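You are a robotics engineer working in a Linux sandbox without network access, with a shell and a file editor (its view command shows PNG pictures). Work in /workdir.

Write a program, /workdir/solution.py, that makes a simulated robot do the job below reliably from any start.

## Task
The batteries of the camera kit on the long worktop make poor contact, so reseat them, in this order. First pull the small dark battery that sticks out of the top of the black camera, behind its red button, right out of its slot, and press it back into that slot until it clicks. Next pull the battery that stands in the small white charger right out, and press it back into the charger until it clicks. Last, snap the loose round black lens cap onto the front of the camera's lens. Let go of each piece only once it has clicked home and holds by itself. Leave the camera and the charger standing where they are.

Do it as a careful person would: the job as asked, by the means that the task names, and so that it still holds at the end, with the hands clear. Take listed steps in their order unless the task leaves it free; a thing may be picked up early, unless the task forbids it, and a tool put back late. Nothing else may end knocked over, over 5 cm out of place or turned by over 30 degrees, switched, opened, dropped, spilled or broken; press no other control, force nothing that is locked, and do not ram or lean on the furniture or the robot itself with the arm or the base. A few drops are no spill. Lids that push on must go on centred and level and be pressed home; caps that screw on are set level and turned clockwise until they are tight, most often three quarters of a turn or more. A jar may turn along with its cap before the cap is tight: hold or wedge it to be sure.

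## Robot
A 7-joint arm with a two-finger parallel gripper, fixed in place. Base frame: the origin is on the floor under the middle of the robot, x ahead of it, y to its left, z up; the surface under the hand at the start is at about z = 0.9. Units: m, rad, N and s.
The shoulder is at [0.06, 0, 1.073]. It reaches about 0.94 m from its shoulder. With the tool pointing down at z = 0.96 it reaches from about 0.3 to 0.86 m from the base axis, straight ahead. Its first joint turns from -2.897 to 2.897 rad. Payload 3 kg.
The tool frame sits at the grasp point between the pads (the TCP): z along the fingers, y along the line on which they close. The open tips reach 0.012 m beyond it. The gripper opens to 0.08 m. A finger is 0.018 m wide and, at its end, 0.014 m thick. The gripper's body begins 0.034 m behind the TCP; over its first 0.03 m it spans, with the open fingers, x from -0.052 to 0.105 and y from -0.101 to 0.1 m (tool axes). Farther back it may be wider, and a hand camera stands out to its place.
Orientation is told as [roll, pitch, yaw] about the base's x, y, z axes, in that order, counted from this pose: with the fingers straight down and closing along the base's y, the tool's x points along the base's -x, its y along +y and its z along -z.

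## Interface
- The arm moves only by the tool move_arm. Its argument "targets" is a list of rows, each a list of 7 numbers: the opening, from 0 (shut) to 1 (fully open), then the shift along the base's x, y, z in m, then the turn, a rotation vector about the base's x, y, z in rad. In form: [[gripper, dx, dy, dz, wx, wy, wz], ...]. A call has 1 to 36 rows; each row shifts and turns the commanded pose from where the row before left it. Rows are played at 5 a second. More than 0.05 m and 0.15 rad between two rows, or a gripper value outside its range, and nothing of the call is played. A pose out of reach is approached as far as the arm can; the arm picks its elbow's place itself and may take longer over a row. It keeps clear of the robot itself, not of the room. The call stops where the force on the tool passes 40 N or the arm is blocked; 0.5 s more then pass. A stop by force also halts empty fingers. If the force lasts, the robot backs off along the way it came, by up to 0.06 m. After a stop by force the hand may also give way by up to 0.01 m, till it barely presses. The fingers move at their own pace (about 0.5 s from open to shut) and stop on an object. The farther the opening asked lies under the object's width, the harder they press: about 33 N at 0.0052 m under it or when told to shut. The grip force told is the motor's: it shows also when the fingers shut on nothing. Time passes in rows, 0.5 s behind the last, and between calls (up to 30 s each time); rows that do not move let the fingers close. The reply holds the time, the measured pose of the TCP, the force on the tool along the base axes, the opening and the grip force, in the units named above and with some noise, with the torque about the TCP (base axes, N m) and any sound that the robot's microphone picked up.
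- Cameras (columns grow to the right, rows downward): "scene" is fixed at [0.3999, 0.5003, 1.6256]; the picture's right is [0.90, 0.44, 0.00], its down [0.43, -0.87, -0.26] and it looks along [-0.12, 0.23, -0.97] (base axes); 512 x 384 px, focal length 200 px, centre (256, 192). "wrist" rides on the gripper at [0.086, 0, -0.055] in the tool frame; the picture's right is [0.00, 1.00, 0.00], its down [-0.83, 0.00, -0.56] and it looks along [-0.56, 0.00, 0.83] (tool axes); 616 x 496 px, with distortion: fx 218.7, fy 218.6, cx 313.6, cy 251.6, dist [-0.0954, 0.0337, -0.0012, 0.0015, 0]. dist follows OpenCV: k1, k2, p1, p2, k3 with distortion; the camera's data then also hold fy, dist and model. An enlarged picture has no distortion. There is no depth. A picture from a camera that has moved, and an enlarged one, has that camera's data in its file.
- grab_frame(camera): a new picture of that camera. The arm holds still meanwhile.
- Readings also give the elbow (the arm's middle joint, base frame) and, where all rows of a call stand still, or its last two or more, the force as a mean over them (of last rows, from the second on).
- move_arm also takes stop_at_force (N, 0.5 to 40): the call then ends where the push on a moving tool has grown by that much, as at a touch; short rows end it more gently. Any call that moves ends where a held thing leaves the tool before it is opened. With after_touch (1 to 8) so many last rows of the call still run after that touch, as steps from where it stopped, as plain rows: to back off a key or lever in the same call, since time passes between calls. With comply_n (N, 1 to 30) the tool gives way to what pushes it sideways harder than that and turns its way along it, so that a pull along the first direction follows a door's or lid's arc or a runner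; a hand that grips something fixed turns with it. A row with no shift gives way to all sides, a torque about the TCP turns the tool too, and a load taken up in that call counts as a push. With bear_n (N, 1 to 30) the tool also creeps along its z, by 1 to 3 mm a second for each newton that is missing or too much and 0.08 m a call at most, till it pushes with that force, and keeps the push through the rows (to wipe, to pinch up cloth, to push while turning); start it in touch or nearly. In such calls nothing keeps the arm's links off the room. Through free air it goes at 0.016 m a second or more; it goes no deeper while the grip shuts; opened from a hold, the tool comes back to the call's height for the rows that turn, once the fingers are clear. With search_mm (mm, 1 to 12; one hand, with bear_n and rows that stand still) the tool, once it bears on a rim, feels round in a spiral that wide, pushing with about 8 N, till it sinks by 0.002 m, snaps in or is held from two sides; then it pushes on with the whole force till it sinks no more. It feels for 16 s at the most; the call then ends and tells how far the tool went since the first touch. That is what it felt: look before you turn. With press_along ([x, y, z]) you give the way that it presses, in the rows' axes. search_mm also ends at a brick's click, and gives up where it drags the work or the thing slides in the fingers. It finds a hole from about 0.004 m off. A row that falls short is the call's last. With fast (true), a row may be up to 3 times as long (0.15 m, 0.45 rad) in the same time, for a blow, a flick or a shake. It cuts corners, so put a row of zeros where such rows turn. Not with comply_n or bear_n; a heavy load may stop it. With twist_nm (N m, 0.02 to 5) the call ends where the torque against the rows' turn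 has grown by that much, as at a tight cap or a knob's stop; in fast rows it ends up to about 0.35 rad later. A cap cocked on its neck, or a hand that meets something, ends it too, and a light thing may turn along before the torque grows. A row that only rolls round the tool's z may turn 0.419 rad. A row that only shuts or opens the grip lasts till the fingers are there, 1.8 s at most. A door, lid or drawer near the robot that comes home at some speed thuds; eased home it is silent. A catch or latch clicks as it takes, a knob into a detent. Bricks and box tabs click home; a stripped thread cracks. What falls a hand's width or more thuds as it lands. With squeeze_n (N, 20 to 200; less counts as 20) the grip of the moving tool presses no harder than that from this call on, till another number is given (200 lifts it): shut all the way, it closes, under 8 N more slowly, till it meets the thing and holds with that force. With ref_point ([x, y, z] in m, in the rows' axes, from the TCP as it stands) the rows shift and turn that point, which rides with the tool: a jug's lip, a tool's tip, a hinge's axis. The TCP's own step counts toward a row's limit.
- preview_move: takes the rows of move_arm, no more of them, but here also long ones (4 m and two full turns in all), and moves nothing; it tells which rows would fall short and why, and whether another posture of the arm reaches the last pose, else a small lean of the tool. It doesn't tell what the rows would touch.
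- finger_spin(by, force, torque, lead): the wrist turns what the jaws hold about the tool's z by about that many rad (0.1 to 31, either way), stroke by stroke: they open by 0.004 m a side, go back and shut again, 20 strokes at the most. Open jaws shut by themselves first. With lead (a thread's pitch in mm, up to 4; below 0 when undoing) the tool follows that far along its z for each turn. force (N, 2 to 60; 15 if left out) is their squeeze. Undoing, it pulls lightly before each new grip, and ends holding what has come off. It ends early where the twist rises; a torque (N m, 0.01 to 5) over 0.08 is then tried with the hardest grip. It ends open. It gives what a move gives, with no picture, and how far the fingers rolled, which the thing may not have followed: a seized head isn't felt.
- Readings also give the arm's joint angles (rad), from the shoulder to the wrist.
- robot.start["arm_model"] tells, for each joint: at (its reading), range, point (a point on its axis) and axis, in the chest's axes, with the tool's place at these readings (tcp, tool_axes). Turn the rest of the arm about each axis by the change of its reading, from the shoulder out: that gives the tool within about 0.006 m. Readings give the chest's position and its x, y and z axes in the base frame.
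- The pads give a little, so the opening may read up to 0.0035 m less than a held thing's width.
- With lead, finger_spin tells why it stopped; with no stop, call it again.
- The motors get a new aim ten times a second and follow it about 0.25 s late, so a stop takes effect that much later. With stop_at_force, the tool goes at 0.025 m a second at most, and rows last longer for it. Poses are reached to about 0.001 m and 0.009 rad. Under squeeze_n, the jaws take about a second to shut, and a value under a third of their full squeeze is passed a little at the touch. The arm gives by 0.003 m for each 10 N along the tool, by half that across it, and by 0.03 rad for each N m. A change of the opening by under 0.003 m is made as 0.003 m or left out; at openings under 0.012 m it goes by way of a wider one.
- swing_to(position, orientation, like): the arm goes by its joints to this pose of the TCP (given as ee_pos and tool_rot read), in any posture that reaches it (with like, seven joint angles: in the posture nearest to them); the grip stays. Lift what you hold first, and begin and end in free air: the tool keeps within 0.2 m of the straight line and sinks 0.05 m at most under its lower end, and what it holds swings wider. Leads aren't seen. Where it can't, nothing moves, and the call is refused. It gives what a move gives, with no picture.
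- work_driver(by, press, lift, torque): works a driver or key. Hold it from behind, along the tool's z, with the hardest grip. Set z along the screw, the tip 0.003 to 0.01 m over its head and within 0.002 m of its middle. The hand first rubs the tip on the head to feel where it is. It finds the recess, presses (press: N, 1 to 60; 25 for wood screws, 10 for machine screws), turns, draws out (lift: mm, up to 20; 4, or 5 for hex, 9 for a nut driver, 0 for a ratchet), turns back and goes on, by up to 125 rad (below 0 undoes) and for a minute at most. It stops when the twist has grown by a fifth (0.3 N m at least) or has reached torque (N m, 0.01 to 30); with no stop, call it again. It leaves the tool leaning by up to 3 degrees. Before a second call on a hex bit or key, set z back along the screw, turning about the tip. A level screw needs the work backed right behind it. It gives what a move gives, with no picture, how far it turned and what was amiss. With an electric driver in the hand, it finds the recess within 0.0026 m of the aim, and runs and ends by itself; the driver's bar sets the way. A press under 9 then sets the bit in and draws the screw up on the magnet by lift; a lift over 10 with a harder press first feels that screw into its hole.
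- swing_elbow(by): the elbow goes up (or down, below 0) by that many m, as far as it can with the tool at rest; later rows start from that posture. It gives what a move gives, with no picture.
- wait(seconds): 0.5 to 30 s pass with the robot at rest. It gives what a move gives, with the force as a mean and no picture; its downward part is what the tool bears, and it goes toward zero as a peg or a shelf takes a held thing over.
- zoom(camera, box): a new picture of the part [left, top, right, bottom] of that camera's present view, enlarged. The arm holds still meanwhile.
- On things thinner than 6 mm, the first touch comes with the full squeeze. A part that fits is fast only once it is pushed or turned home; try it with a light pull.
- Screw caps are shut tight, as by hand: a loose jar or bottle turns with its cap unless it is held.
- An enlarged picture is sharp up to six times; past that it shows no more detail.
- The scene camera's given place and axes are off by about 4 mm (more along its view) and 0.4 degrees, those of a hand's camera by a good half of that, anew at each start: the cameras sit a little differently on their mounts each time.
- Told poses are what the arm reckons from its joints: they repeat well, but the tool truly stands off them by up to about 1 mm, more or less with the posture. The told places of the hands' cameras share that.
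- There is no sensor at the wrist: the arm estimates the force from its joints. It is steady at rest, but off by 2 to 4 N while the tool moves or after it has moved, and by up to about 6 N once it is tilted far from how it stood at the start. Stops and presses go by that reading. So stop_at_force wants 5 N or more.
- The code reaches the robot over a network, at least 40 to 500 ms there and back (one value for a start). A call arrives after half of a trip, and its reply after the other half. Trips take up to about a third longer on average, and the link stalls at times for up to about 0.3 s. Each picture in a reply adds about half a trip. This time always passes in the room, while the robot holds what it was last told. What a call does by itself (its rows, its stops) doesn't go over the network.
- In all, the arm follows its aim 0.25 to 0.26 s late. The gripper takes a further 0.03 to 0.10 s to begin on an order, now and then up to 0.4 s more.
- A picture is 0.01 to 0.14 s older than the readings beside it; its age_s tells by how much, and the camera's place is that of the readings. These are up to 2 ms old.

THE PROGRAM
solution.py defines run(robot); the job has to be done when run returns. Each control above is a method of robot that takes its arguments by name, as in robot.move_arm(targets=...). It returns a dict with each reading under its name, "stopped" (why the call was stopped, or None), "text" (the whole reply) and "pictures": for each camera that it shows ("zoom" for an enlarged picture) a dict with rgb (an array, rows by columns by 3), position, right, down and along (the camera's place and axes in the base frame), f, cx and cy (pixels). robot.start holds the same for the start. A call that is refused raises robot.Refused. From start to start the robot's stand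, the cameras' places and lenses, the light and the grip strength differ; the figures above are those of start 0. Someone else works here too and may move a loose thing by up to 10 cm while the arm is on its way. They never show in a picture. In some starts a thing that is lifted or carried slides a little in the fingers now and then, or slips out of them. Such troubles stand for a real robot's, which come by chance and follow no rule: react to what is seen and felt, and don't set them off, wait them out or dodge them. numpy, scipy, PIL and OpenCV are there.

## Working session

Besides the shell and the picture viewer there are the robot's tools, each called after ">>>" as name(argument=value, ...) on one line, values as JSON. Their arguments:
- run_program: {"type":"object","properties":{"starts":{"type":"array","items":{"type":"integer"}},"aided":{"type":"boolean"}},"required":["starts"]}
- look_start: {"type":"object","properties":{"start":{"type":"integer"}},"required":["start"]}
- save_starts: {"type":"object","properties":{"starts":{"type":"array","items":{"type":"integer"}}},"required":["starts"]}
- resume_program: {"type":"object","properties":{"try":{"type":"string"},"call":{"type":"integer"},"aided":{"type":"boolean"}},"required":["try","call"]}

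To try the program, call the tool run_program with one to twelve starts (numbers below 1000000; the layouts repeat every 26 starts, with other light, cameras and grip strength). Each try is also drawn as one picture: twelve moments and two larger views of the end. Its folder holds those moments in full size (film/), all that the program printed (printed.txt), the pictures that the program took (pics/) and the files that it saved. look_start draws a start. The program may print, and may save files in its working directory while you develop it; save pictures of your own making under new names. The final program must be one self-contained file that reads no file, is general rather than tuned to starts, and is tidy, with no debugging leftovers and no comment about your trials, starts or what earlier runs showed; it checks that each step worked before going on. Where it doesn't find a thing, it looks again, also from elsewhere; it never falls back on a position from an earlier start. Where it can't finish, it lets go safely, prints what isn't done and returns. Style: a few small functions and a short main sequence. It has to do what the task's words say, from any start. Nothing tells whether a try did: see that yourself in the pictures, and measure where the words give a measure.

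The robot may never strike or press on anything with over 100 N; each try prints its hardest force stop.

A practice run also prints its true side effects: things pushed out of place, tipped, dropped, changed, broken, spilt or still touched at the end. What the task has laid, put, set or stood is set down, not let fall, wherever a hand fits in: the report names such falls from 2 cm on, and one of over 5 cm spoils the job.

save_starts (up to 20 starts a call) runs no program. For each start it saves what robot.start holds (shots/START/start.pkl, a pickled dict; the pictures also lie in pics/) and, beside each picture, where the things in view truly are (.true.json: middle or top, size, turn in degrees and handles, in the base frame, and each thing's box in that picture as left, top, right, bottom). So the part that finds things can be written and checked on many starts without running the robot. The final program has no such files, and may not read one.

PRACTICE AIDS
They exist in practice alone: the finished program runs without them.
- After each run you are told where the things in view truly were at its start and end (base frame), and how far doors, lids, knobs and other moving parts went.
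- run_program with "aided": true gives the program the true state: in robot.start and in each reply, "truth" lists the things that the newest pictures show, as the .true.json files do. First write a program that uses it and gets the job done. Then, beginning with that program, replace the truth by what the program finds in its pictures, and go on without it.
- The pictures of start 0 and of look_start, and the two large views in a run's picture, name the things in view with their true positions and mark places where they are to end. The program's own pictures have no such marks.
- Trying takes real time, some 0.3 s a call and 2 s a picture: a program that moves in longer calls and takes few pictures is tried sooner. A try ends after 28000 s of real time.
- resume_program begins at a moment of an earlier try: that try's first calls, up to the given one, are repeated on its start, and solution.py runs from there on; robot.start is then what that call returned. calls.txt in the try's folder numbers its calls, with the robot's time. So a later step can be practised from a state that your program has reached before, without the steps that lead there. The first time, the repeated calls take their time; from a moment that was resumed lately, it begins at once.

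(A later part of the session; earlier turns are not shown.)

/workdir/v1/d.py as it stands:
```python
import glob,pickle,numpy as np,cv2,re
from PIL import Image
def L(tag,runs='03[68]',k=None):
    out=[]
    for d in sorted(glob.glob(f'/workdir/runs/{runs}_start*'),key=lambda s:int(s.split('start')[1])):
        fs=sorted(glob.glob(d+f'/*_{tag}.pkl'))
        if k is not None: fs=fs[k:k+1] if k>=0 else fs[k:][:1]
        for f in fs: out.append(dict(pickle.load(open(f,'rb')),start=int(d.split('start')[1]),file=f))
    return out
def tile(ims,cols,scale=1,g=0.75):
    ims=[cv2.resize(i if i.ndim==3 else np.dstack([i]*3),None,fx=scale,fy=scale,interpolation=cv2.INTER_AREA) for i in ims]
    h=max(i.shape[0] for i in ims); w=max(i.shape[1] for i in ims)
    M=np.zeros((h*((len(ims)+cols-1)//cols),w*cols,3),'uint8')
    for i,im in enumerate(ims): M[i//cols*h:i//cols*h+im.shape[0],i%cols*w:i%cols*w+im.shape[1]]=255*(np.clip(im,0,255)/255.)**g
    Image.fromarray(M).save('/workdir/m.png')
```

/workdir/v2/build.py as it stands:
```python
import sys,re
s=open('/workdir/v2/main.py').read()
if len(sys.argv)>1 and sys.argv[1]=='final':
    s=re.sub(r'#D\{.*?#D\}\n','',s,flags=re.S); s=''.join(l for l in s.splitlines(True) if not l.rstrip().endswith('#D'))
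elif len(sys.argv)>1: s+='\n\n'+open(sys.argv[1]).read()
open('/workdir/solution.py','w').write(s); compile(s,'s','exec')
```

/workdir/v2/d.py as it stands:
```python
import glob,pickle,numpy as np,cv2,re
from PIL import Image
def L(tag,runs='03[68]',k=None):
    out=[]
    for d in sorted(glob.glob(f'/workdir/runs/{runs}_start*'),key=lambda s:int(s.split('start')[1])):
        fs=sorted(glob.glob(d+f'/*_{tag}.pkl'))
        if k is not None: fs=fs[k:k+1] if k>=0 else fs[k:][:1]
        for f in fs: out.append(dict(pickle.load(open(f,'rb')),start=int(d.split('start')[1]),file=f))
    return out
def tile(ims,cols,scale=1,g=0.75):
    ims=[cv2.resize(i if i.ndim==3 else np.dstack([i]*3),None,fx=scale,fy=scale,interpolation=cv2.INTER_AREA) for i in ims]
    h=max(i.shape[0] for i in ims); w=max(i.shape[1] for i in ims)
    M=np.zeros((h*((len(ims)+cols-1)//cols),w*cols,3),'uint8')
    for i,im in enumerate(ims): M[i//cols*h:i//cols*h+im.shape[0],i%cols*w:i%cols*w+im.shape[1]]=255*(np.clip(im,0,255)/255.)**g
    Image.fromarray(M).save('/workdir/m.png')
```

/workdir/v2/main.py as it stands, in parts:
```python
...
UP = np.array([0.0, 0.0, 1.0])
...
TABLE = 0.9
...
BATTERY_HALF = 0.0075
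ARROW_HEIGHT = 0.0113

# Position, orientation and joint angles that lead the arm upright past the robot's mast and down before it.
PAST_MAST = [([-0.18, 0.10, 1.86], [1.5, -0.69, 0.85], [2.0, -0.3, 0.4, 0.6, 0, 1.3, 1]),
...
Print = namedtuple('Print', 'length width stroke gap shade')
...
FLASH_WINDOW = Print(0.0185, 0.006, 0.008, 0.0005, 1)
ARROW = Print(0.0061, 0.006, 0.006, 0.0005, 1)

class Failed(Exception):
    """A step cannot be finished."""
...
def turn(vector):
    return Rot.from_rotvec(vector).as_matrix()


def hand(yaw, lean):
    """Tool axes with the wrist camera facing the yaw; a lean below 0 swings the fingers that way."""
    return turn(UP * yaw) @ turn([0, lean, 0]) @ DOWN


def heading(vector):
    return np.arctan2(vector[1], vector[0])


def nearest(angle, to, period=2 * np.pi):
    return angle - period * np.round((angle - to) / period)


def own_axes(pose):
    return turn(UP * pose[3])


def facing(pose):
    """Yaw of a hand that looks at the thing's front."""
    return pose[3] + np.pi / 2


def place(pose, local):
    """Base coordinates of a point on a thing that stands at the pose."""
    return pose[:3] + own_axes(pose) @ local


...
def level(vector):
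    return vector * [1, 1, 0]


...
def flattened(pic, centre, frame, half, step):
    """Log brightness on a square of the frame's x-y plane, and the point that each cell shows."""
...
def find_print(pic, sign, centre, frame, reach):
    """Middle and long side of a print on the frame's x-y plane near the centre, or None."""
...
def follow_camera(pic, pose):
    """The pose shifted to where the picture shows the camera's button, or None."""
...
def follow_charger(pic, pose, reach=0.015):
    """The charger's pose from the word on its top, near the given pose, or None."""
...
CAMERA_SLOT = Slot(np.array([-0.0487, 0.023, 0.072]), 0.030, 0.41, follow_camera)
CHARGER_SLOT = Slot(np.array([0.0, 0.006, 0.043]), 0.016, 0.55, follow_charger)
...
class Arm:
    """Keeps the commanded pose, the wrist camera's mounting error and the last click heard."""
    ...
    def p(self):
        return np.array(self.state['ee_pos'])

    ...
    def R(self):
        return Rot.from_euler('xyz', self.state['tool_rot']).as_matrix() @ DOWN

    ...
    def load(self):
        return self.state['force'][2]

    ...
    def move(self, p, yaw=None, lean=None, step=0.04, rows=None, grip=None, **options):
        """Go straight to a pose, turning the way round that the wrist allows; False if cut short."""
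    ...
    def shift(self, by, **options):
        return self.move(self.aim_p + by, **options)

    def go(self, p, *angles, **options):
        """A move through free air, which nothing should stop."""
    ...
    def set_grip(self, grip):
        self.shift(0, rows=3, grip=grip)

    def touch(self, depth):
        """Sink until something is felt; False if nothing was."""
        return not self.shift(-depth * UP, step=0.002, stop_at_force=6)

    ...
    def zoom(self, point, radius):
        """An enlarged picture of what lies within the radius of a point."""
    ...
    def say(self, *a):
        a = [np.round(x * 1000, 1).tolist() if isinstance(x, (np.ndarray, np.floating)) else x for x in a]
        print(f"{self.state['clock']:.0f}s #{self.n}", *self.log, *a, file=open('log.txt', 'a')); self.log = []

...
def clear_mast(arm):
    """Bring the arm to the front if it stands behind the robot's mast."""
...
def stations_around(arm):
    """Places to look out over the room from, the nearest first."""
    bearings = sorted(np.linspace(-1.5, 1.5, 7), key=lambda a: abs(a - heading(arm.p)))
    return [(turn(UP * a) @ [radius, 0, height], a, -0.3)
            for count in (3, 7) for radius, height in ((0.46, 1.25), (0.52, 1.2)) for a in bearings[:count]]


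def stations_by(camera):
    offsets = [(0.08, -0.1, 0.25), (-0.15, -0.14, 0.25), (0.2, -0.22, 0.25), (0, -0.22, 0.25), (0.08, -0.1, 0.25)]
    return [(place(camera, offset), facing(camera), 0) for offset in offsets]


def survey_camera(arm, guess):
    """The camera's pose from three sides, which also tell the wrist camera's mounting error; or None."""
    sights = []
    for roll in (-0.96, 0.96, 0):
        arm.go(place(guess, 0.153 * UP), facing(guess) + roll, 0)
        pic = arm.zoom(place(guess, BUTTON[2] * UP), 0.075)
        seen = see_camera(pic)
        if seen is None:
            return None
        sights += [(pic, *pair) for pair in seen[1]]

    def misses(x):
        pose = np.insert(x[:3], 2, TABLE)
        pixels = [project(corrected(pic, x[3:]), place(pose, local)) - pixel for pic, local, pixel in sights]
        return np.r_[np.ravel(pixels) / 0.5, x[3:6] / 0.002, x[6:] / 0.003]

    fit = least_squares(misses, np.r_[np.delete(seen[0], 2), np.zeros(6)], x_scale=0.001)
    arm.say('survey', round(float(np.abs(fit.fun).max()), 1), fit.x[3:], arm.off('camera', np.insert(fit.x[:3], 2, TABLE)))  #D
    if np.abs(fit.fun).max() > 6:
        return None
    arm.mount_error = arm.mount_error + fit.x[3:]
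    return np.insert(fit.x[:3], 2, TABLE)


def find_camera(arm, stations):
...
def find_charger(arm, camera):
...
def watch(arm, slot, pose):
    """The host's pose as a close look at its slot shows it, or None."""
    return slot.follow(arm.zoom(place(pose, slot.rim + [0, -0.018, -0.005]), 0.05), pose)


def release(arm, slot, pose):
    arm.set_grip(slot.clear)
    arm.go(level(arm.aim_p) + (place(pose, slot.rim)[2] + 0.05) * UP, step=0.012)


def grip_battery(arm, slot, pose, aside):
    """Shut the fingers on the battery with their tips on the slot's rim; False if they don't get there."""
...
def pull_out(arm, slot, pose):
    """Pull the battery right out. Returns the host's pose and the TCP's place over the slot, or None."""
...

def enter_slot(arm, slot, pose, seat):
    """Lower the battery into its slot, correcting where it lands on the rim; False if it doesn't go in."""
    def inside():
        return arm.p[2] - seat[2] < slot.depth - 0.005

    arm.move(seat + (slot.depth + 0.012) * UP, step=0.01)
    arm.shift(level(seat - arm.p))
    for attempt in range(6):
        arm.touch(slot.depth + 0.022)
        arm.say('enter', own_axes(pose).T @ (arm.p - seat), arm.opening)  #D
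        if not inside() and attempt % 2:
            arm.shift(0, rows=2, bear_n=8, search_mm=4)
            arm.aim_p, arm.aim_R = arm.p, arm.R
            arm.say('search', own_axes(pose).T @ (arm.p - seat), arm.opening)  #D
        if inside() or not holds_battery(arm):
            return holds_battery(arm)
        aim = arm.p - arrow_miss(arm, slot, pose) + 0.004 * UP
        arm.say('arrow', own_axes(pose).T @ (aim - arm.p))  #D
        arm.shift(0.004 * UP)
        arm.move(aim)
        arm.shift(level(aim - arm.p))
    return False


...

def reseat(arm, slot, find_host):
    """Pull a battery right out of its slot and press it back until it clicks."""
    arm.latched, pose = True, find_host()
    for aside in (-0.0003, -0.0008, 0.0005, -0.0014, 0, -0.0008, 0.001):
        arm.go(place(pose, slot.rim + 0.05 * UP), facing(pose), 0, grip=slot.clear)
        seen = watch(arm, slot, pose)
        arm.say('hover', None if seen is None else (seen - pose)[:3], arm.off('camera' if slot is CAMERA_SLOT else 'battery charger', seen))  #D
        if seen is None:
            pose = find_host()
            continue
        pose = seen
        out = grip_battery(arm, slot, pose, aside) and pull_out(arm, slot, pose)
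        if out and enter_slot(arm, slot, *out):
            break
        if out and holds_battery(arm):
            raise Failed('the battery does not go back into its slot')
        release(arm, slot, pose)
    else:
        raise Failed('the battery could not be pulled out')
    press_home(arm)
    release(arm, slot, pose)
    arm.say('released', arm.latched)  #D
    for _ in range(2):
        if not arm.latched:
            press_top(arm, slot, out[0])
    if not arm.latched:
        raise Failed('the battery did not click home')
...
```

```bash
cd /workdir/v2; cat > e1.py <<'E'
import sys; sys.path.insert(0,'/workdir/v2')
from d import *
from main import *
ims=[]
for st,k,slot in ((72,10,CAMERA_SLOT),(72,15,CAMERA_SLOT),(73,11,CAMERA_SLOT),(78,11,CHARGER_SLOT),(75,11,CHARGER_SLOT),(76,11,CHARGER_SLOT)):
    f=glob.glob(f'/workdir/runs/083_start{st}/{k:03d}_*.pkl')[0]; pic=pickle.load(open(f,'rb'))
    if slot is CAMERA_SLOT:
        pose=follow_camera(pic,np.array([0.31,0.676,0.9,0]))
    else:
        pose=None
        for g in ([0.15,0.676,0.9,0],[0.1,0.776,0.9,0],[0.1,0.726,0.9,0],[0.726,-0.15,0.9,-np.pi/2]):
            if pose is None: pose=follow_charger(pic,np.array(g))
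    print(f,pose)
    if pose is None: continue
    frame=own_axes(pose)@turn([np.pi/2,0,0]); face=place(pose,slot.rim+[0,-BATTERY_HALF,0.012])
    im,grid=flattened(pic,face,frame,0.04,0.0002)
    ims.append(((np.exp(im)-10)[::-1]).clip(0,255))
    for L_,W in ((0.025,0.0035),(0.024,0.003)):
        w=find_print(pic,Print(L_,W,0.0015,0.0025,1),face,frame,0.03)
        print(None if w is None else (np.round(1000*frame.T@(w[0]-face),1),np.round(1000*frame.T@w[1],1)))
tile(ims,3)
E
python e1.py; grep -h capgrip ../runs/0[4-8]*/log.txt | awk '{for(i=1;i<=NF;i++) if($i=="capgrip") printf "%d %d\n", int(substr($(i+1),2)/10+0.5), int($(i+2)/10+0.5)}' | sort | uniq -c | sort -rn | head -20
```

```text
/workdir/runs/083_start72/010_watch.pkl [0.3098202  0.67635352 0.9        0.        ]
(array([6.9, 3.3, 0. ]), array([ 14.7, -19.1,   0. ]))
(array([6.9, 3.3, 0. ]), array([ 14.7, -19.1,   0. ]))
/workdir/runs/083_start72/015_watch.pkl [0.30483252 0.67637845 0.9        0.        ]
None
(array([4. , 3.7, 0. ]), array([ 12.8, -18.2,   0. ]))
/workdir/runs/083_start73/011_watch.pkl [0.30914439 0.67614219 0.9        0.        ]
(array([5.8, 2.8, 0. ]), array([ 13.4, -19.6,   0. ]))
(array([5.8, 2.8, 0. ]), array([ 13.4, -19.6,   0. ]))
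/workdir/runs/083_start78/011_watch.pkl [0.14949472 0.6752089  0.9        0.        ]
(array([-0.3,  0.5,  0. ]), array([24.,  0.,  0.]))
(array([-0.3,  0.4,  0. ]), array([24.,  0.,  0.]))
/workdir/runs/083_start75/011_watch.pkl [ 0.09907562  0.72564916  0.9        -0.00990068]
(array([-0.1,  0.5,  0. ]), array([24.2, -0. ,  0. ]))
(array([-0. ,  0.5,  0. ]), array([24. , -0.3, -0. ]))
/workdir/runs/083_start76/011_watch.pkl None
     77 0 0
     23 50 50
     18 50 -54
     17 50 55
     15 55 45
      1 58 -32
      1 57 -35
      1 54 -45
      1 54 -41
      1 50 -51
      1 49 52
      1 38 44
      1 37 50
```

View /workdir/m.png

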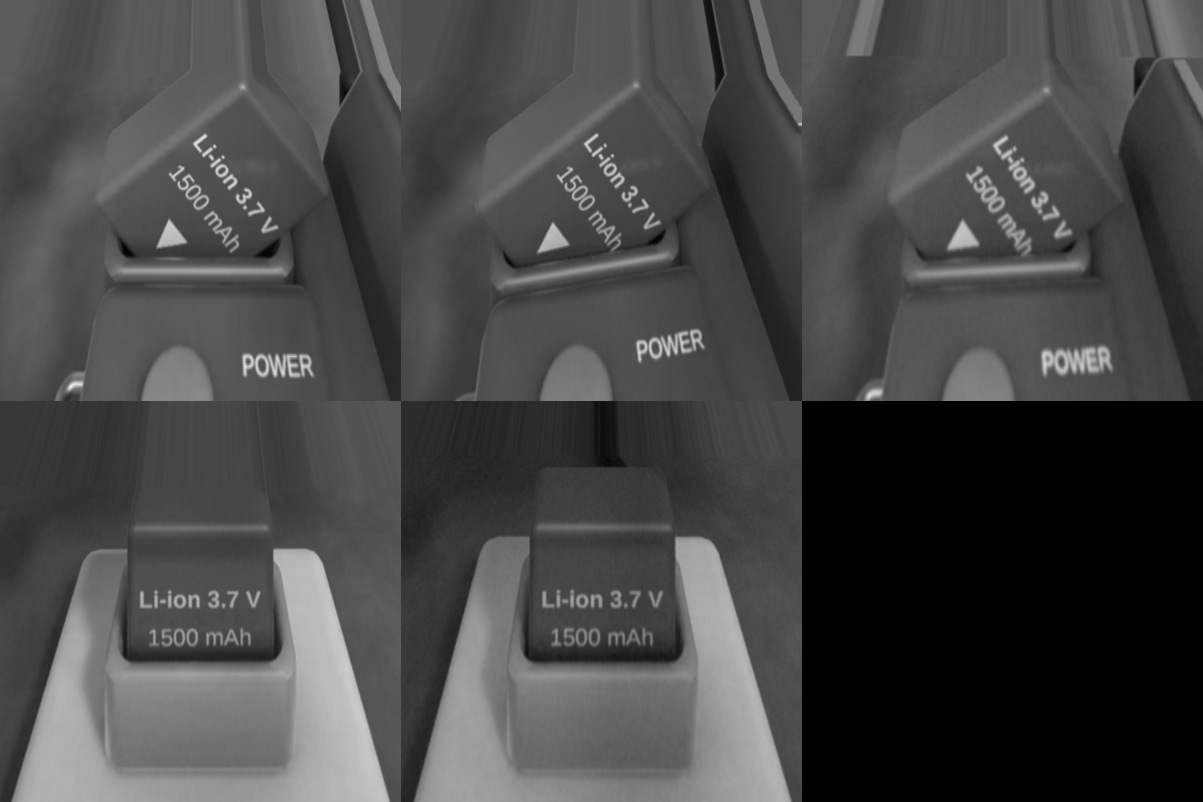

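```bash
cd /workdir/v2; python - <<'E'
s=open('main.py').read()
s=s.replace('''ARROW_HEIGHT = 0.0113
''','''ARROW_HEIGHT = 0.0113
WORD_HEIGHT = 0.0285
''')
s=s.replace('''ARROW = Print(''','''BATTERY_WORD = Print(0.024, 0.003, 0.0015, 0.0025, 1)
ARROW = Print(''')
s=s.replace('''def reseat(arm, slot, find_host):''','''def stand_up(arm, slot, pose):
    """Take a battery that lies askew on its slot by its faces and stand it back in; False if none lies so."""
    frame, face = own_axes(pose) @ turn([np.pi / 2, 0, 0]), place(pose, slot.rim + [0, -BATTERY_HALF, 0.012])
    word = find_print(arm.zoom(face, 0.05), BATTERY_WORD, face, frame, 0.02)
    tilt = 0 if word is None else -nearest(heading(frame.T @ word[1]), 0, np.pi)
    arm.say('tilt', float(round(57.3 * tilt)))  #D
    if abs(tilt) < 0.3:
        return False
    grasp, first, last = word[0] - BATTERY_HALF * frame[:, 2], tilt / 2 - 0.22, -tilt / 2 - 0.22
    arm.go(grasp + 0.05 * UP, pose[3], first, grip=0.3)
    arm.go(grasp + 0.004 * UP, step=0.01)
    arm.set_grip(0.16)
    arm.say('faces', arm.opening, arm.state['grasp_force'])  #D
    on_rim = place(pose, slot.rim + WORD_HEIGHT * UP) + hand(pose[3], last) @ arm.R.T @ (arm.p - grasp)
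    arm.go(on_rim + 0.008 * UP, step=0.01)
    arm.go(on_rim + 0.008 * UP, None, last)
    arm.shift(level(on_rim - arm.p))
    if arm.touch(0.016):
        arm.say('rim', own_axes(pose).T @ (arm.p - on_rim))  #D
        arm.shift(0, rows=2, bear_n=8, search_mm=4, press_along=[0, 0, -1])
        arm.aim_p, arm.aim_R = arm.p, arm.R
    arm.say('stood', own_axes(pose).T @ (arm.p - on_rim), arm.opening)  #D
    arm.set_grip(0.3)
    arm.go(on_rim + 0.04 * UP, step=0.012)
    return True


def reseat(arm, slot, find_host):''')
s=s.replace('''        pose = seen
        out = grip_battery''','''        pose = seen
        if not arm.latched and stand_up(arm, slot, pose):
            continue
        out = grip_battery''')
s=s.replace('''raise Failed('the battery could not be pulled out')''','''raise Failed('the battery could not be pulled out' if arm.latched else 'the battery is not back in its slot')''')
open('main.py','w').write(s)
E
cat > t13.py <<'E'
def run(robot):
    arm=Arm(robot); arm.grip=0.41
    arm.go(level(arm.aim_p)+(TABLE+0.16)*UP)
    def host():
        arm.latched=False
        return find_camera(arm, stations_around(arm))
    real=reseat
    class A(Arm):
        pass
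    camera=host()
    def fh():
        arm.latched=False
        return camera
    import types
    src=reseat
    try:
        reseat2(arm,CAMERA_SLOT,fh)
    except Failed as e: arm.say('FAILED',str(e))
    arm.say('END',arm.latched)
E
python - <<'E'
import re
s=open('/workdir/v2/main.py').read()
f=re.search(r'def reseat\(.*?\n    return pose\n',s,re.S).group(0).replace('def reseat','def reseat2').replace('arm.latched, pose = True,','arm.latched, pose = False,')
open('/workdir/v2/t13.py','a').write('\n'+f)
E
python build.py t13.py; sed -n 25,32p ../runs/083_start73/calls.txt; cat ../runs/083_start73/log.txt | head -12
```

```text
25 34.1 s move_arm
26 34.9 s move_arm
27 39.1 s move_arm
28 40.5 s move_arm
29 40.7 s zoom
30 41.8 s move_arm
31 42.8 s move_arm
32 43.8 s move_arm
4s #0 swing [1.918, -0.335, 0.382, 0.632, 0.106, 1.3, 0.965]
7s #0 swing [0.606, -0.332, -0.002, 0.658, -0.003, 1.278, -0.002]
10s #0 swing [0.546, -0.372, 0.049, 1.977, 0.014, 1.531, -0.005]
24s #5 survey 1.9 [-1.4, 1.2, -3.7, -1.1, 1.5, 1.3] 
24s #5 examine camera [261.9, 667.9, 975.3] True
25s #6 hover [-0.2, 0.1, 0.0] 
30s #6 seat [-0.6, -0.2, 10.3] F 1.0
33s #7 hover [0.2, -0.4, 0.0] 
39s #7 seat [0.6, 0.0, 0.1] F 0.9
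44s #8 [lever:pop] lever -0.05 False
45s #9 lifted [-0.1, 0.1, 0.0] False 0.0293
46s #9 out [-0.6, -0.3, 51.1] 0.0301
```

>>> resume_program(try="083_start72", call=30, aided=true)

```text
start 72: the program ran to its end; ended at 133 s after 56 calls; force stops 0; side effects: none; picture: runs/086_start72/film.png
truly, at the start (base frame, m): camera middle [0.31, 0.676, 0.948], turned 0.0 degrees; battery charger middle [0.1, 0.726, 0.921], turned 0.0 degrees; lens focus ring middle [0.312, 0.632, 0.937], turned to 0.0 degrees (shut 0.0, open 90.0); lens cap middle [0.5, 0.5, 0.905], turned 0.0 degrees; shutter button middle [0.258, 0.649, 0.973], slid to -0.0 (shut 0.0, open 0.002); mode dial middle [0.354, 0.687, 0.978], turned to 0.0 degrees (shut 0.0, open 200.0); camera power button middle [0.258, 0.672, 0.973], slid to -0.0 (shut 0.0, open 0.002)
truly, at the end (base frame, m): camera middle [0.312, 0.677, 0.948], turned 3.0 degrees; battery charger middle [0.1, 0.726, 0.921], turned 0.0 degrees; lens focus ring middle [0.316, 0.633, 0.937], turned to 0.0 degrees (shut 0.0, open 90.0); camera power button middle [0.26, 0.67, 0.973], slid to -0.0 (shut 0.0, open 0.002); camera battery middle [0.262, 0.698, 0.963], turned 0.0 degrees; shutter button middle [0.261, 0.647, 0.973], slid to -0.0 (shut 0.0, open 0.002); mode dial middle [0.355, 0.69, 0.978], turned to 0.0 degrees (shut 0.0, open 200.0); spare battery middle [0.1, 0.732, 0.947], turned 0.0 degrees; battery charger cord middle [0.119, 0.9, 0.935]; top drawer middle [0.368, 0.528, 0.769], slid to 0.0 (shut 0.0, open 0.475); lens cap middle [0.5, 0.5, 0.905], turned 0.0 degrees; teaspoon middle [0.58, 0.61, 0.907], turned 10.0 degrees; kettle base plug middle [0.52, 1.001, 1.07], turned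 0.0 degrees; jar of chickpeas middle [0.214, 0.949, 1.342], turned 17.0 degrees; kettle base cord middle [0.582, 0.948, 0.93]; jar of corn flakes middle [0.102, 0.949, 1.342], turned 9.0 degrees
truly, parts that move: lens focus ring turns from 0 (shut) to 90 (open) degrees: 0 at the start, 0 to 0 on the way, 0 at the end; shutter button slides from 0 (shut) to 2 (open) mm: -0 at the start, -0 to -0 on the way, -0 at the end; mode dial turns from 0 (shut) to 200 (open) degrees: 0 at the start, 0 to 0 on the way, 0 at the end; camera power button slides from 0 (shut) to 2 (open) mm: -0 at the start, -0 to -0 on the way, -0 at the end; top drawer slides from 0 (shut) to 475 (open) mm: 0 at the start, 0 to 0 on the way, 0 at the end; second drawer slides from 0 (shut) to 475 (open) mm: 0 at the start, 0 to 0 on the way, 0 at the end
```

```bash
cd /workdir/runs; cat 086_start72/log.txt
```

```text
52s #5 survey 1.0 [-1.4, -0.5, -0.9, -0.4, -0.7, -0.1] err[-0.6  0.9]/0.2
52s #5 examine camera [256.7, 674.4, 975.3] True
54s #6 hover [-0.1, 0.2, 0.0] err[-0.8  1.1]/0.2
54s #7 tilt 52.0
61s #7 faces 0.0147 15.9
68s #7 rim [-1.2, 0.4, -1.4]
86s #7 stood [-1.0, 1.3, -14.8] 0.0147
94s #8 hover [1.3, -2.9, 0.0] err[-0.5 -0.8]/-2.8
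94s #9 tilt 0.0
101s #9 seat [-0.3, -0.2, 1.4] F 2.2
105s #11 lifted [-0.2, -0.2, 0.0] False 0.0294
107s #11 out [0.0, 0.0, 51.3] 0.0294
112s #11 enter [-0.1, 0.2, 28.3] 0.0294
112s #12 arrow [2.2, -1.0, 4.0]
116s #12 enter [2.3, -1.4, 28.5] 0.0294
122s #12 [enter_slot:stopped in row 2: it sank and bears again, or is held from two sides; ] search [0.2, 0.1, -0.5] 0.0294
128s #12 [press_home:snap] press 10.0 F 17.3 True
132s #12 released True
133s #12 END True
```

```bash
cd /workdir/v2; python - <<'E'
s=open('main.py').read()
s=s.replace('''    if arm.touch(0.016):
        arm.say('rim', own_axes(pose).T @ (arm.p - on_rim))  #D
        arm.shift(0, rows=2, bear_n=8, search_mm=4, press_along=[0, 0, -1])
        arm.aim_p, arm.aim_R = arm.p, arm.R
''','''    arm.shift(-0.017 * UP, step=0.002, stop_at_force=12)
    arm.say('rim', own_axes(pose).T @ (arm.p - on_rim))  #D
    if arm.p[2] > on_rim[2] - 0.002:
        feel_in(arm)
''')
s=s.replace('''            arm.shift(0, rows=2, bear_n=8, search_mm=4)
            arm.aim_p, arm.aim_R = arm.p, arm.R
''','''            feel_in(arm)
''')
s=s.replace('''def enter_slot(arm, slot, pose, seat):''','''def feel_in(arm):
    arm.shift(0, rows=2, bear_n=8, search_mm=4, press_along=[0, 0, -1])
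    arm.aim_p, arm.aim_R = arm.p, arm.R


def enter_slot(arm, slot, pose, seat):''')
s=s.replace('''        if seen is None:
            pose = find_host()
            continue
        pose = seen
        if not arm.latched and stand_up(arm, slot, pose):
            continue
''','''        if seen is None or not arm.latched and stand_up(arm, slot, seen):
            pose = find_host()
            continue
        pose = seen
''')
open('main.py','w').write(s)
E
cat > t13.py <<'E'
def run(robot):
    arm=Arm(robot); clear_mast(arm)
    camera=find_camera(arm, stations_around(arm)); charger=find_charger(arm,camera)
    for slot,pose,name in ((CAMERA_SLOT,camera,'camera battery'),(CHARGER_SLOT,charger,'spare battery')):
      arm.latched=True
      for off in (-0.005,0.005,-0.009,0.009):
        arm.go(level(arm.aim_p)+(TABLE+0.135)*UP)
        arm.go(place(pose, slot.rim + 0.065 * UP), facing(pose), 0, grip=slot.clear)
        for _ in range(3):
            arm.go(place(pose, slot.rim + 0.05 * UP), facing(pose), 0, grip=slot.clear)
            seen=watch(arm,slot,pose); pose=pose if seen is None else seen
            out = grip_battery(arm, slot, pose, -0.0003) and pull_out(arm, slot, pose)
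            if out: break
            release(arm,slot,pose)
        else: break
        arm.move(out[1]+(slot.depth+0.006)*UP+own_axes(pose)@[off,0,0])
        arm.set_grip(0.8); arm.go(place(pose, slot.rim + 0.06 * UP)); arm.go(place(pose, slot.rim + 0.05 * UP),grip=slot.clear)
        def tell(tag):
            arm.truth.pop(name,None); arm.zoom(place(pose,slot.rim),0.2); t=arm.truth.get(name)
            rel=None if t is None else np.round(1000*(own_axes(pose).T@(t['centre']-pose[:3])-slot.rim)).tolist()
            arm.say('TRUTH',tag,name[0],off,rel,t and (t['tilt'],round(t['yaw']-np.degrees(pose[3]))))
            return t is not None and rel[2]>-15
        if not tell('dropped'): break
        pose=watch(arm,slot,pose)
        if stand_up(arm,slot,pose):
            pose=find_camera(arm,stations_by(pose)) if slot is CAMERA_SLOT else find_charger(arm,camera)
            arm.go(place(pose, slot.rim + 0.05 * UP), facing(pose), 0, grip=slot.clear)
            if not tell('after'): break
E
python build.py t13.py
```

```text
(no output)
```

>>> run_program(starts=[0,68,69], aided=true)

```text
start 0: the program ran to its end; ended at 248 s after 197 calls; force stops 0; side effects: none; picture: runs/087_start0/film.png
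truly, at the start (base frame, m): camera middle [0.36, 0.626, 0.948], turned 0.0 degrees; battery charger middle [0.15, 0.676, 0.921], turned 0.0 degrees; lens focus ring middle [0.362, 0.582, 0.937], turned to 0.0 degrees (shut 0.0, open 90.0); shutter button middle [0.308, 0.599, 0.973], slid to -0.0 (shut 0.0, open 0.002); camera power button middle [0.308, 0.622, 0.973], slid to -0.0 (shut 0.0, open 0.002); camera battery middle [0.311, 0.649, 0.962], turned 0.0 degrees; mode dial middle [0.404, 0.637, 0.978], turned to 0.0 degrees (shut 0.0, open 200.0); spare battery middle [0.15, 0.682, 0.947], turned 0.0 degrees
truly, at the end (base frame, m): camera middle [0.361, 0.626, 0.948], turned 1.0 degrees; battery charger middle [0.148, 0.678, 0.921], turned -1.0 degrees; lens focus ring middle [0.363, 0.582, 0.937], turned to 0.0 degrees (shut 0.0, open 90.0); spare battery middle [0.146, 0.684, 0.952], turned -1.0 degrees; camera battery middle [0.307, 0.645, 0.992], turned 1.0 degrees; battery charger cord middle [0.167, 0.851, 0.934]; mode dial middle [0.405, 0.637, 0.978], turned to 0.0 degrees (shut 0.0, open 200.0); battery charger plug middle [0.18, 0.951, 1.07], turned 0.0 degrees; tea towel middle [-0.152, 0.69, 0.903], its own corners [[-0.266, 0.523, 0.901], [-0.261, 0.525, 0.903], [-0.262, 0.532, 0.904], [-0.262, 0.536, 0.906]], 27% lying open; kitchen roll middle [-0.098, 0.893, 1.181], turned 0.0 degrees; jar of corn flakes middle [0.152, 0.899, 1.342], turned 9.0 degrees; jar of coffee beans middle [0.04, 0.899, 1.342], turned 1.0 degrees; jar of chickpeas middle [0.264, 0.899, 1.342], turned 17.0 degrees
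truly, parts that move: lens focus ring turns from 0 (shut) to 90 (open) degrees: 0 at the start, 0 to 0 on the way, 0 at the end; shutter button slides from 0 (shut) to 2 (open) mm: -0 at the start, -0 to -0 on the way, -0 at the end; camera power button slides from 0 (shut) to 2 (open) mm: -0 at the start, -0 to -0 on the way, -0 at the end; mode dial turns from 0 (shut) to 200 (open) degrees: 0 at the start, 0 to 0 on the way, 0 at the end; top drawer slides from 0 (shut) to 475 (open) mm: 0 at the start, 0 to 0 on the way, 0 at the end; kettle lid turns from 0 (shut) to 82 (open) degrees: -0 at the start, -0 to -0 on the way, -0 at the end

start 68: the program ran to its end; ended at 389 s after 248 calls; force stops 0; side effects: none; picture: runs/087_start68/film.png
truly, at the start (base frame, m): camera middle [0.676, -0.36, 0.948], turned -90.0 degrees; battery charger middle [0.726, -0.15, 0.921], turned -90.0 degrees; lens focus ring middle [0.632, -0.362, 0.937], turned to 0.0 degrees (shut 0.0, open 90.0); shutter button middle [0.649, -0.308, 0.973], slid to -0.0 (shut 0.0, open 0.002); spare battery middle [0.732, -0.15, 0.947], turned -90.0 degrees; camera battery middle [0.699, -0.311, 0.962], turned -90.0 degrees
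truly, at the end (base frame, m): camera middle [0.677, -0.362, 0.948], turned -91.0 degrees; battery charger middle [0.727, -0.148, 0.921], turned -89.0 degrees; lens focus ring middle [0.633, -0.363, 0.937], turned to 0.0 degrees (shut 0.0, open 90.0); spare battery middle [0.733, -0.148, 0.948], turned -89.0 degrees; camera battery middle [0.701, -0.312, 0.981], turned -91.0 degrees; battery charger cord middle [0.901, -0.168, 0.935]; mode dial middle [0.687, -0.407, 0.978], turned to 0.0 degrees (shut 0.0, open 200.0); battery charger plug middle [1.001, -0.18, 1.07], turned -90.0 degrees; tea towel middle [0.74, 0.152, 0.903], its own corners [[0.573, 0.266, 0.901], [0.575, 0.261, 0.903], [0.582, 0.262, 0.904], [0.586, 0.262, 0.906]], 27% lying open; kitchen roll middle [0.943, 0.098, 1.181], turned -90.0 degrees; jar of corn flakes middle [0.949, -0.152, 1.342], turned -81.0 degrees; top drawer middle [0.528, -0.418, 0.769], slid to 0.0 (shut 0.0, open 0.475); jar of coffee beans middle [0.949, -0.04, 1.342], turned -89.0 degrees; jar of chickpeas middle [0.949, -0.264, 1.342], turned -73.0 degrees
truly, parts that move: lens focus ring turns from 0 (shut) to 90 (open) degrees: 0 at the start, 0 to 0 on the way, 0 at the end; shutter button slides from 0 (shut) to 2 (open) mm: -0 at the start, -0 to -0 on the way, -0 at the end; mode dial turns from 0 (shut) to 200 (open) degrees: 0 at the start, 0 to 0 on the way, 0 at the end; top drawer slides from 0 (shut) to 475 (open) mm: 0 at the start, 0 to 0 on the way, 0 at the end; camera power button slides from 0 (shut) to 2 (open) mm: -0 at the start, -0 to -0 on the way, -0 at the end; kettle lid turns from 0 (shut) to 82 (open) degrees: -0 at the start, -0 to -0 on the way, -0 at the end; second drawer slides from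 0 (shut) to 475 (open) mm: 0 at the start, 0 to 0 on the way, 0 at the end

start 69: the program crashed; ended at 47 s after 38 calls; force stops 0; side effects: none; picture: runs/087_start69/film.png
truly, at the start (base frame, m): camera middle [0.31, 0.726, 0.948], turned 0.0 degrees; battery charger middle [0.1, 0.776, 0.921], turned 0.0 degrees; lens focus ring middle [0.312, 0.682, 0.937], turned to 0.0 degrees (shut 0.0, open 90.0); shutter button middle [0.258, 0.699, 0.973], slid to -0.0 (shut 0.0, open 0.002); camera power button middle [0.258, 0.722, 0.973], slid to -0.0 (shut 0.0, open 0.002); camera battery middle [0.261, 0.749, 0.962], turned 0.0 degrees; mode dial middle [0.354, 0.737, 0.978], turned to 0.0 degrees (shut 0.0, open 200.0); spare battery middle [0.1, 0.782, 0.947], turned 0.0 degrees; lens cap middle [0.5, 0.55, 0.905], turned 0.0 degrees
truly, at the end (base frame, m): camera middle [0.311, 0.726, 0.948], turned 0.0 degrees; battery charger middle [0.1, 0.776, 0.921], turned 0.0 degrees; lens focus ring middle [0.313, 0.682, 0.937], turned to 0.0 degrees (shut 0.0, open 90.0); camera battery middle [0.264, 0.75, 0.981], turned 0.0 degrees; camera power button middle [0.259, 0.722, 0.973], slid to -0.0 (shut 0.0, open 0.002); shutter button middle [0.259, 0.699, 0.973], slid to -0.0 (shut 0.0, open 0.002); mode dial middle [0.355, 0.737, 0.978], turned to 0.0 degrees (shut 0.0, open 200.0); spare battery middle [0.1, 0.782, 0.947], turned 0.0 degrees; battery charger cord middle [0.119, 0.95, 0.935]; top drawer middle [0.368, 0.578, 0.769], slid to 0.0 (shut 0.0, open 0.475); lens cap middle [0.5, 0.55, 0.905], turned 0.0 degrees; teaspoon middle [0.58, 0.66, 0.907], turned 10.0 degrees; kettle base plug middle [0.52, 1.051, 1.07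], turned 0.0 degrees; jar of chickpeas middle [0.214, 0.999, 1.342], turned 17.0 degrees; kettle base cord middle [0.582, 0.998, 0.93]; jar of corn flakes middle [0.102, 0.999, 1.342], turned 9.0 degrees
truly, parts that move: lens focus ring turns from 0 (shut) to 90 (open) degrees: 0 at the start, 0 to 0 on the way, 0 at the end; shutter button slides from 0 (shut) to 2 (open) mm: -0 at the start, -0 to -0 on the way, -0 at the end; camera power button slides from 0 (shut) to 2 (open) mm: -0 at the start, -0 to -0 on the way, -0 at the end; mode dial turns from 0 (shut) to 200 (open) degrees: 0 at the start, 0 to 0 on the way, 0 at the end; top drawer slides from 0 (shut) to 475 (open) mm: 0 at the start, 0 to 0 on the way, 0 at the end; kettle lid turns from 0 (shut) to 82 (open) degrees: -0 at the start, -0 to -0 on the way, -0 at the end; second drawer slides from 0 (shut) to 475 (open) mm: 0 at the start, 0 to 0 on the way, 0 at the end
Traceback (most recent call last):
  File "solution.py", line 877, in run
    if stand_up(arm,slot,pose):
       ~~~~~~~~^^^^^^^^^^^^^^^
  File "solution.py", line 627, in stand_up
    arm.go(grasp + 0.05 * UP, pose[3], first, grip=0.3)
    ~~~~~~^^^^^^^^^^^^^^^^^^^^^^^^^^^^^^^^^^^^^^^^^^^^^
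  File "solution.py", line 326, in go
    raise OutOfReach('a pose is out of reach')
<run_path>.OutOfReach: a pose is out of reach
```

```bash
cd /workdir/runs; for d in 087*; do echo $d; grep -E "TRUTH|tilt|faces|rim|stood|FAIL" $d/log.txt | cut -c1-200; done
```

```text
087_start0
41s #11 TRUTH dropped c -0.005 [-4.0, -3.0, 20.0] (0, 0)
41s #13 tilt 0.0
82s #20 TRUTH dropped s -0.005 [5.0, 0.0, 10.0] (44, 0)
82s #22 tilt 44.0
90s #22 faces 0.0146 19.6
96s #22 rim [-0.6, -0.2, -0.5]
101s #22 [feel_in:stopped in row 2: it sank and bears again, or is held from two sides; ] stood [-2.1, 1.2, -15.2] 0.0146
112s #25 TRUTH after s -0.005 [-0.0, 0.0, 5.0] (0, 0)
133s #29 TRUTH dropped s 0.005 [-5.0, 0.0, 10.0] (44, 0)
133s #31 tilt -44.0
140s #31 faces 0.0146 19.1
147s #31 rim [0.7, -0.2, -2.2]
147s #31 stood [0.7, -0.2, -2.2] 0.0146
158s #34 TRUTH after s 0.005 [0.0, 1.0, 5.0] (0, -1)
179s #38 TRUTH dropped s -0.009 [4.0, 0.0, 10.0] (47, 0)
179s #40 tilt 48.0
187s #40 faces 0.0146 19.4
194s #40 rim [-0.8, 0.1, -1.2]
211s #40 stood [-1.1, 3.2, -2.6] 0.0146
222s #43 TRUTH after s -0.009 [-3.0, 1.0, 9.0] (54, -1)
087_start68
54s #11 TRUTH dropped c -0.005 [2.0, 1.0, 9.0] (56, 0)
54s #13 tilt 57.0
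63s #13 faces 0.0148 16.6
72s #13 rim [-0.6, 0.1, -2.8]
72s #13 stood [-0.6, 0.1, -2.8] 0.0148
95s #19 TRUTH after c -0.005 [-2.0, -0.0, 9.0] (54, 0)
155s #26 TRUTH dropped s -0.005 [4.0, -1.0, 10.0] (41, 2)
155s #28 tilt 40.0
165s #28 faces 0.0148 16.8
173s #28 rim [-0.9, -0.5, -9.2]
173s #28 stood [-0.9, -0.5, -9.2] 0.0148
186s #31 TRUTH after s -0.005 [-0.0, -0.0, 5.0] (0, 2)
213s #35 TRUTH dropped s 0.005 [-4.0, -1.0, 10.0] (43, -2)
213s #37 tilt -41.0
223s #37 faces 0.0148 21.3
231s #37 rim [0.4, -0.9, -9.6]
231s #37 stood [0.4, -0.9, -9.6] 0.0148
244s #40 TRUTH after s 0.005 [-0.0, -0.0, 5.0] (0, 0)
293s #47 TRUTH dropped s -0.009 [3.0, -1.0, 9.0] (51, 1)
293s #49 tilt 51.0
303s #49 faces 0.0148 20.6
311s #49 rim [-0.4, 0.1, -1.5]
316s #49 [feel_in:stopped in row 2: it sank and bears again, or is held from two sides; ] stood [-2.1, 1.3, -15.6] 0.0148
329s #52 TRUTH after s -0.009 [1.0, -0.0, 5.0] (0, -1)
357s #56 TRUTH dropped s 0.009 [-2.0, 0.0, 9.0] (55, 0)
357s #58 tilt -55.0
367s #58 faces 0.0148 20.8
375s #58 rim [1.2, 0.3, -8.8]
375s #58 stood [1.2, 0.3, -8.8] 0.0148
388s #61 TRUTH after s 0.009 [1.0, -1.0, 5.0] (0, 0)
087_start69
42s #11 TRUTH dropped c -0.005 [3.0, 1.0, 9.0] (59, 0)
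42s #13 tilt 59.0
```

```bash
cd /workdir/v2; cat > e1.py <<'E'
import sys; sys.path.insert(0,'/workdir/v2')
from d import *
from main import *
for pic in L('stand_up','08[67]'):
    T=pic['truth']
    cam=pic['p'][2]>1.008
    slot=CAMERA_SLOT if cam else CHARGER_SLOT; h=T['camera' if cam else 'battery charger']; b=T['camera battery' if cam else 'spare battery']
    tp=np.r_[h['centre'][:2],0.9,np.radians(h['yaw'])]
    pose=slot.follow(pic,tp)
    frame=own_axes(pose)@turn([np.pi/2,0,0]); face=place(pose,slot.rim+[0,-BATTERY_HALF,0.012])
    w=find_print(pic,BATTERY_WORD,face,frame,0.02); a=find_print(pic,ARROW,face,frame,0.03)
    if w is None: print('none'); continue
    tilt=-nearest(heading(frame.T@w[1]),0,np.pi)
    rim=place(pose,slot.rim)
    c=frame.T@(w[0]-rim)-0.0085*np.array([np.sin(tilt),np.cos(tilt),0])
    print(pic['start'],cam,round(np.degrees(tilt),1),b['tilt'],np.round(1000*c[:2],1),np.round(1000*(own_axes(tp).T@(b['centre']-tp[:3])-slot.rim),1),'len',round(1000*np.linalg.norm(w[1]),1), None if a is None else np.round(1000*frame.T@(w[0]-a[0]),1))
E
python e1.py; tail -3 ../runs/087_start69/calls.txt; tail -2 ../runs/087_start69/log.txt
```

```text
0 True 0.7 0 [-4.3 18.1] [-3.9 -2.1 20. ] len 24.6 [-0.2 17.1  0. ]
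0 False 45.0 44 [ 2.5 10.7] [ 5.  0. 10.] len 24.2 [11.3 12.3  0. ]
0 False -43.4 44 [-3.1  9. ] [-5. -1. 10.] len 24.7 [-11.9  12.   -0. ]
0 False 47.3 47 [ 2.3 10. ] [ 4.  0. 10.] len 24.5 [11.9 11.9  0. ]
68 True 56.6 56 [-0.2  9.7] [ 1.7 -0.   9. ] len 24.5 [13.7  9.6  0. ]
68 False 40.0 41 [ 2.8 10. ] [ 5. -1. 10.] len 24.0 [10.6 13.4  0. ]
68 False -41.7 43 [-3.4  9.6] [-4. -1. 10.] len 23.9 [-11.5  12.7   0. ]
68 False 50.9 51 [1.2 9.9] [ 4.1 -0.1  9. ] len 24.3 [12.7 11.1  0. ]
68 False -55.4 55 [-0.2  9.3] [-1.9  1.   9. ] len 24.3 [-13.9   9.4   0. ]
69 True 59.0 59 [-0.9 10.8] [1.7 1.  9. ] len 24.0 [13.9  9.1  0. ]
72 True 52.0 52 [ 0.2 10.2] [2.7 1.  9. ] len 24.1 [12.8 10.6  0. ]
none
36 44.5 s move_arm
37 45.5 s move_arm
38 46.4 s move_arm
42s #11 TRUTH dropped c -0.005 [3.0, 1.0, 9.0] (59, 0)
42s #13 tilt 59.0
```

```bash
cd /workdir/v2; python - <<'E'
s=open('main.py').read()
s=s.replace('WORD_HEIGHT = 0.0285','WORD_HEIGHT = 0.0265')
s=s.replace('''    grasp, first, last = word[0] - BATTERY_HALF * frame[:, 2], tilt / 2 - 0.22, -tilt / 2 - 0.22
    arm.go(grasp + 0.05 * UP, pose[3], first, grip=0.3)
    arm.go(grasp + 0.004 * UP, step=0.01)
''','''    grasp, lean = word[0] - frame @ [0, 0.002, BATTERY_HALF], min(tilt / 2 - 0.22, 0.2)
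    arm.move(grasp + 0.038 * UP, pose[3], lean, grip=0.3)
    arm.go(grasp + 0.006 * UP, pose[3], lean, step=0.01)
''')
s=s.replace('hand(pose[3], last) @ arm.R.T','hand(pose[3], lean - tilt) @ arm.R.T')
s=s.replace('''    arm.go(on_rim + 0.008 * UP, None, last)''','''    arm.go(on_rim + 0.008 * UP, None, lean - tilt)''')
s=s.replace('''    if arm.p[2] > on_rim[2] - 0.002:
        feel_in''','''    if arm.p[2] > on_rim[2] - 0.004:
        feel_in''')
open('main.py','w').write(s)
E
sed -i 's/for off in (-0.005,0.005,-0.009,0.009)/for off in (0.004,-0.004,0.006,-0.006)/; s/(slot.depth+0.006)/(slot.depth+0.012)/' t13.py
python build.py t13.py
```

```text
(no output)
```

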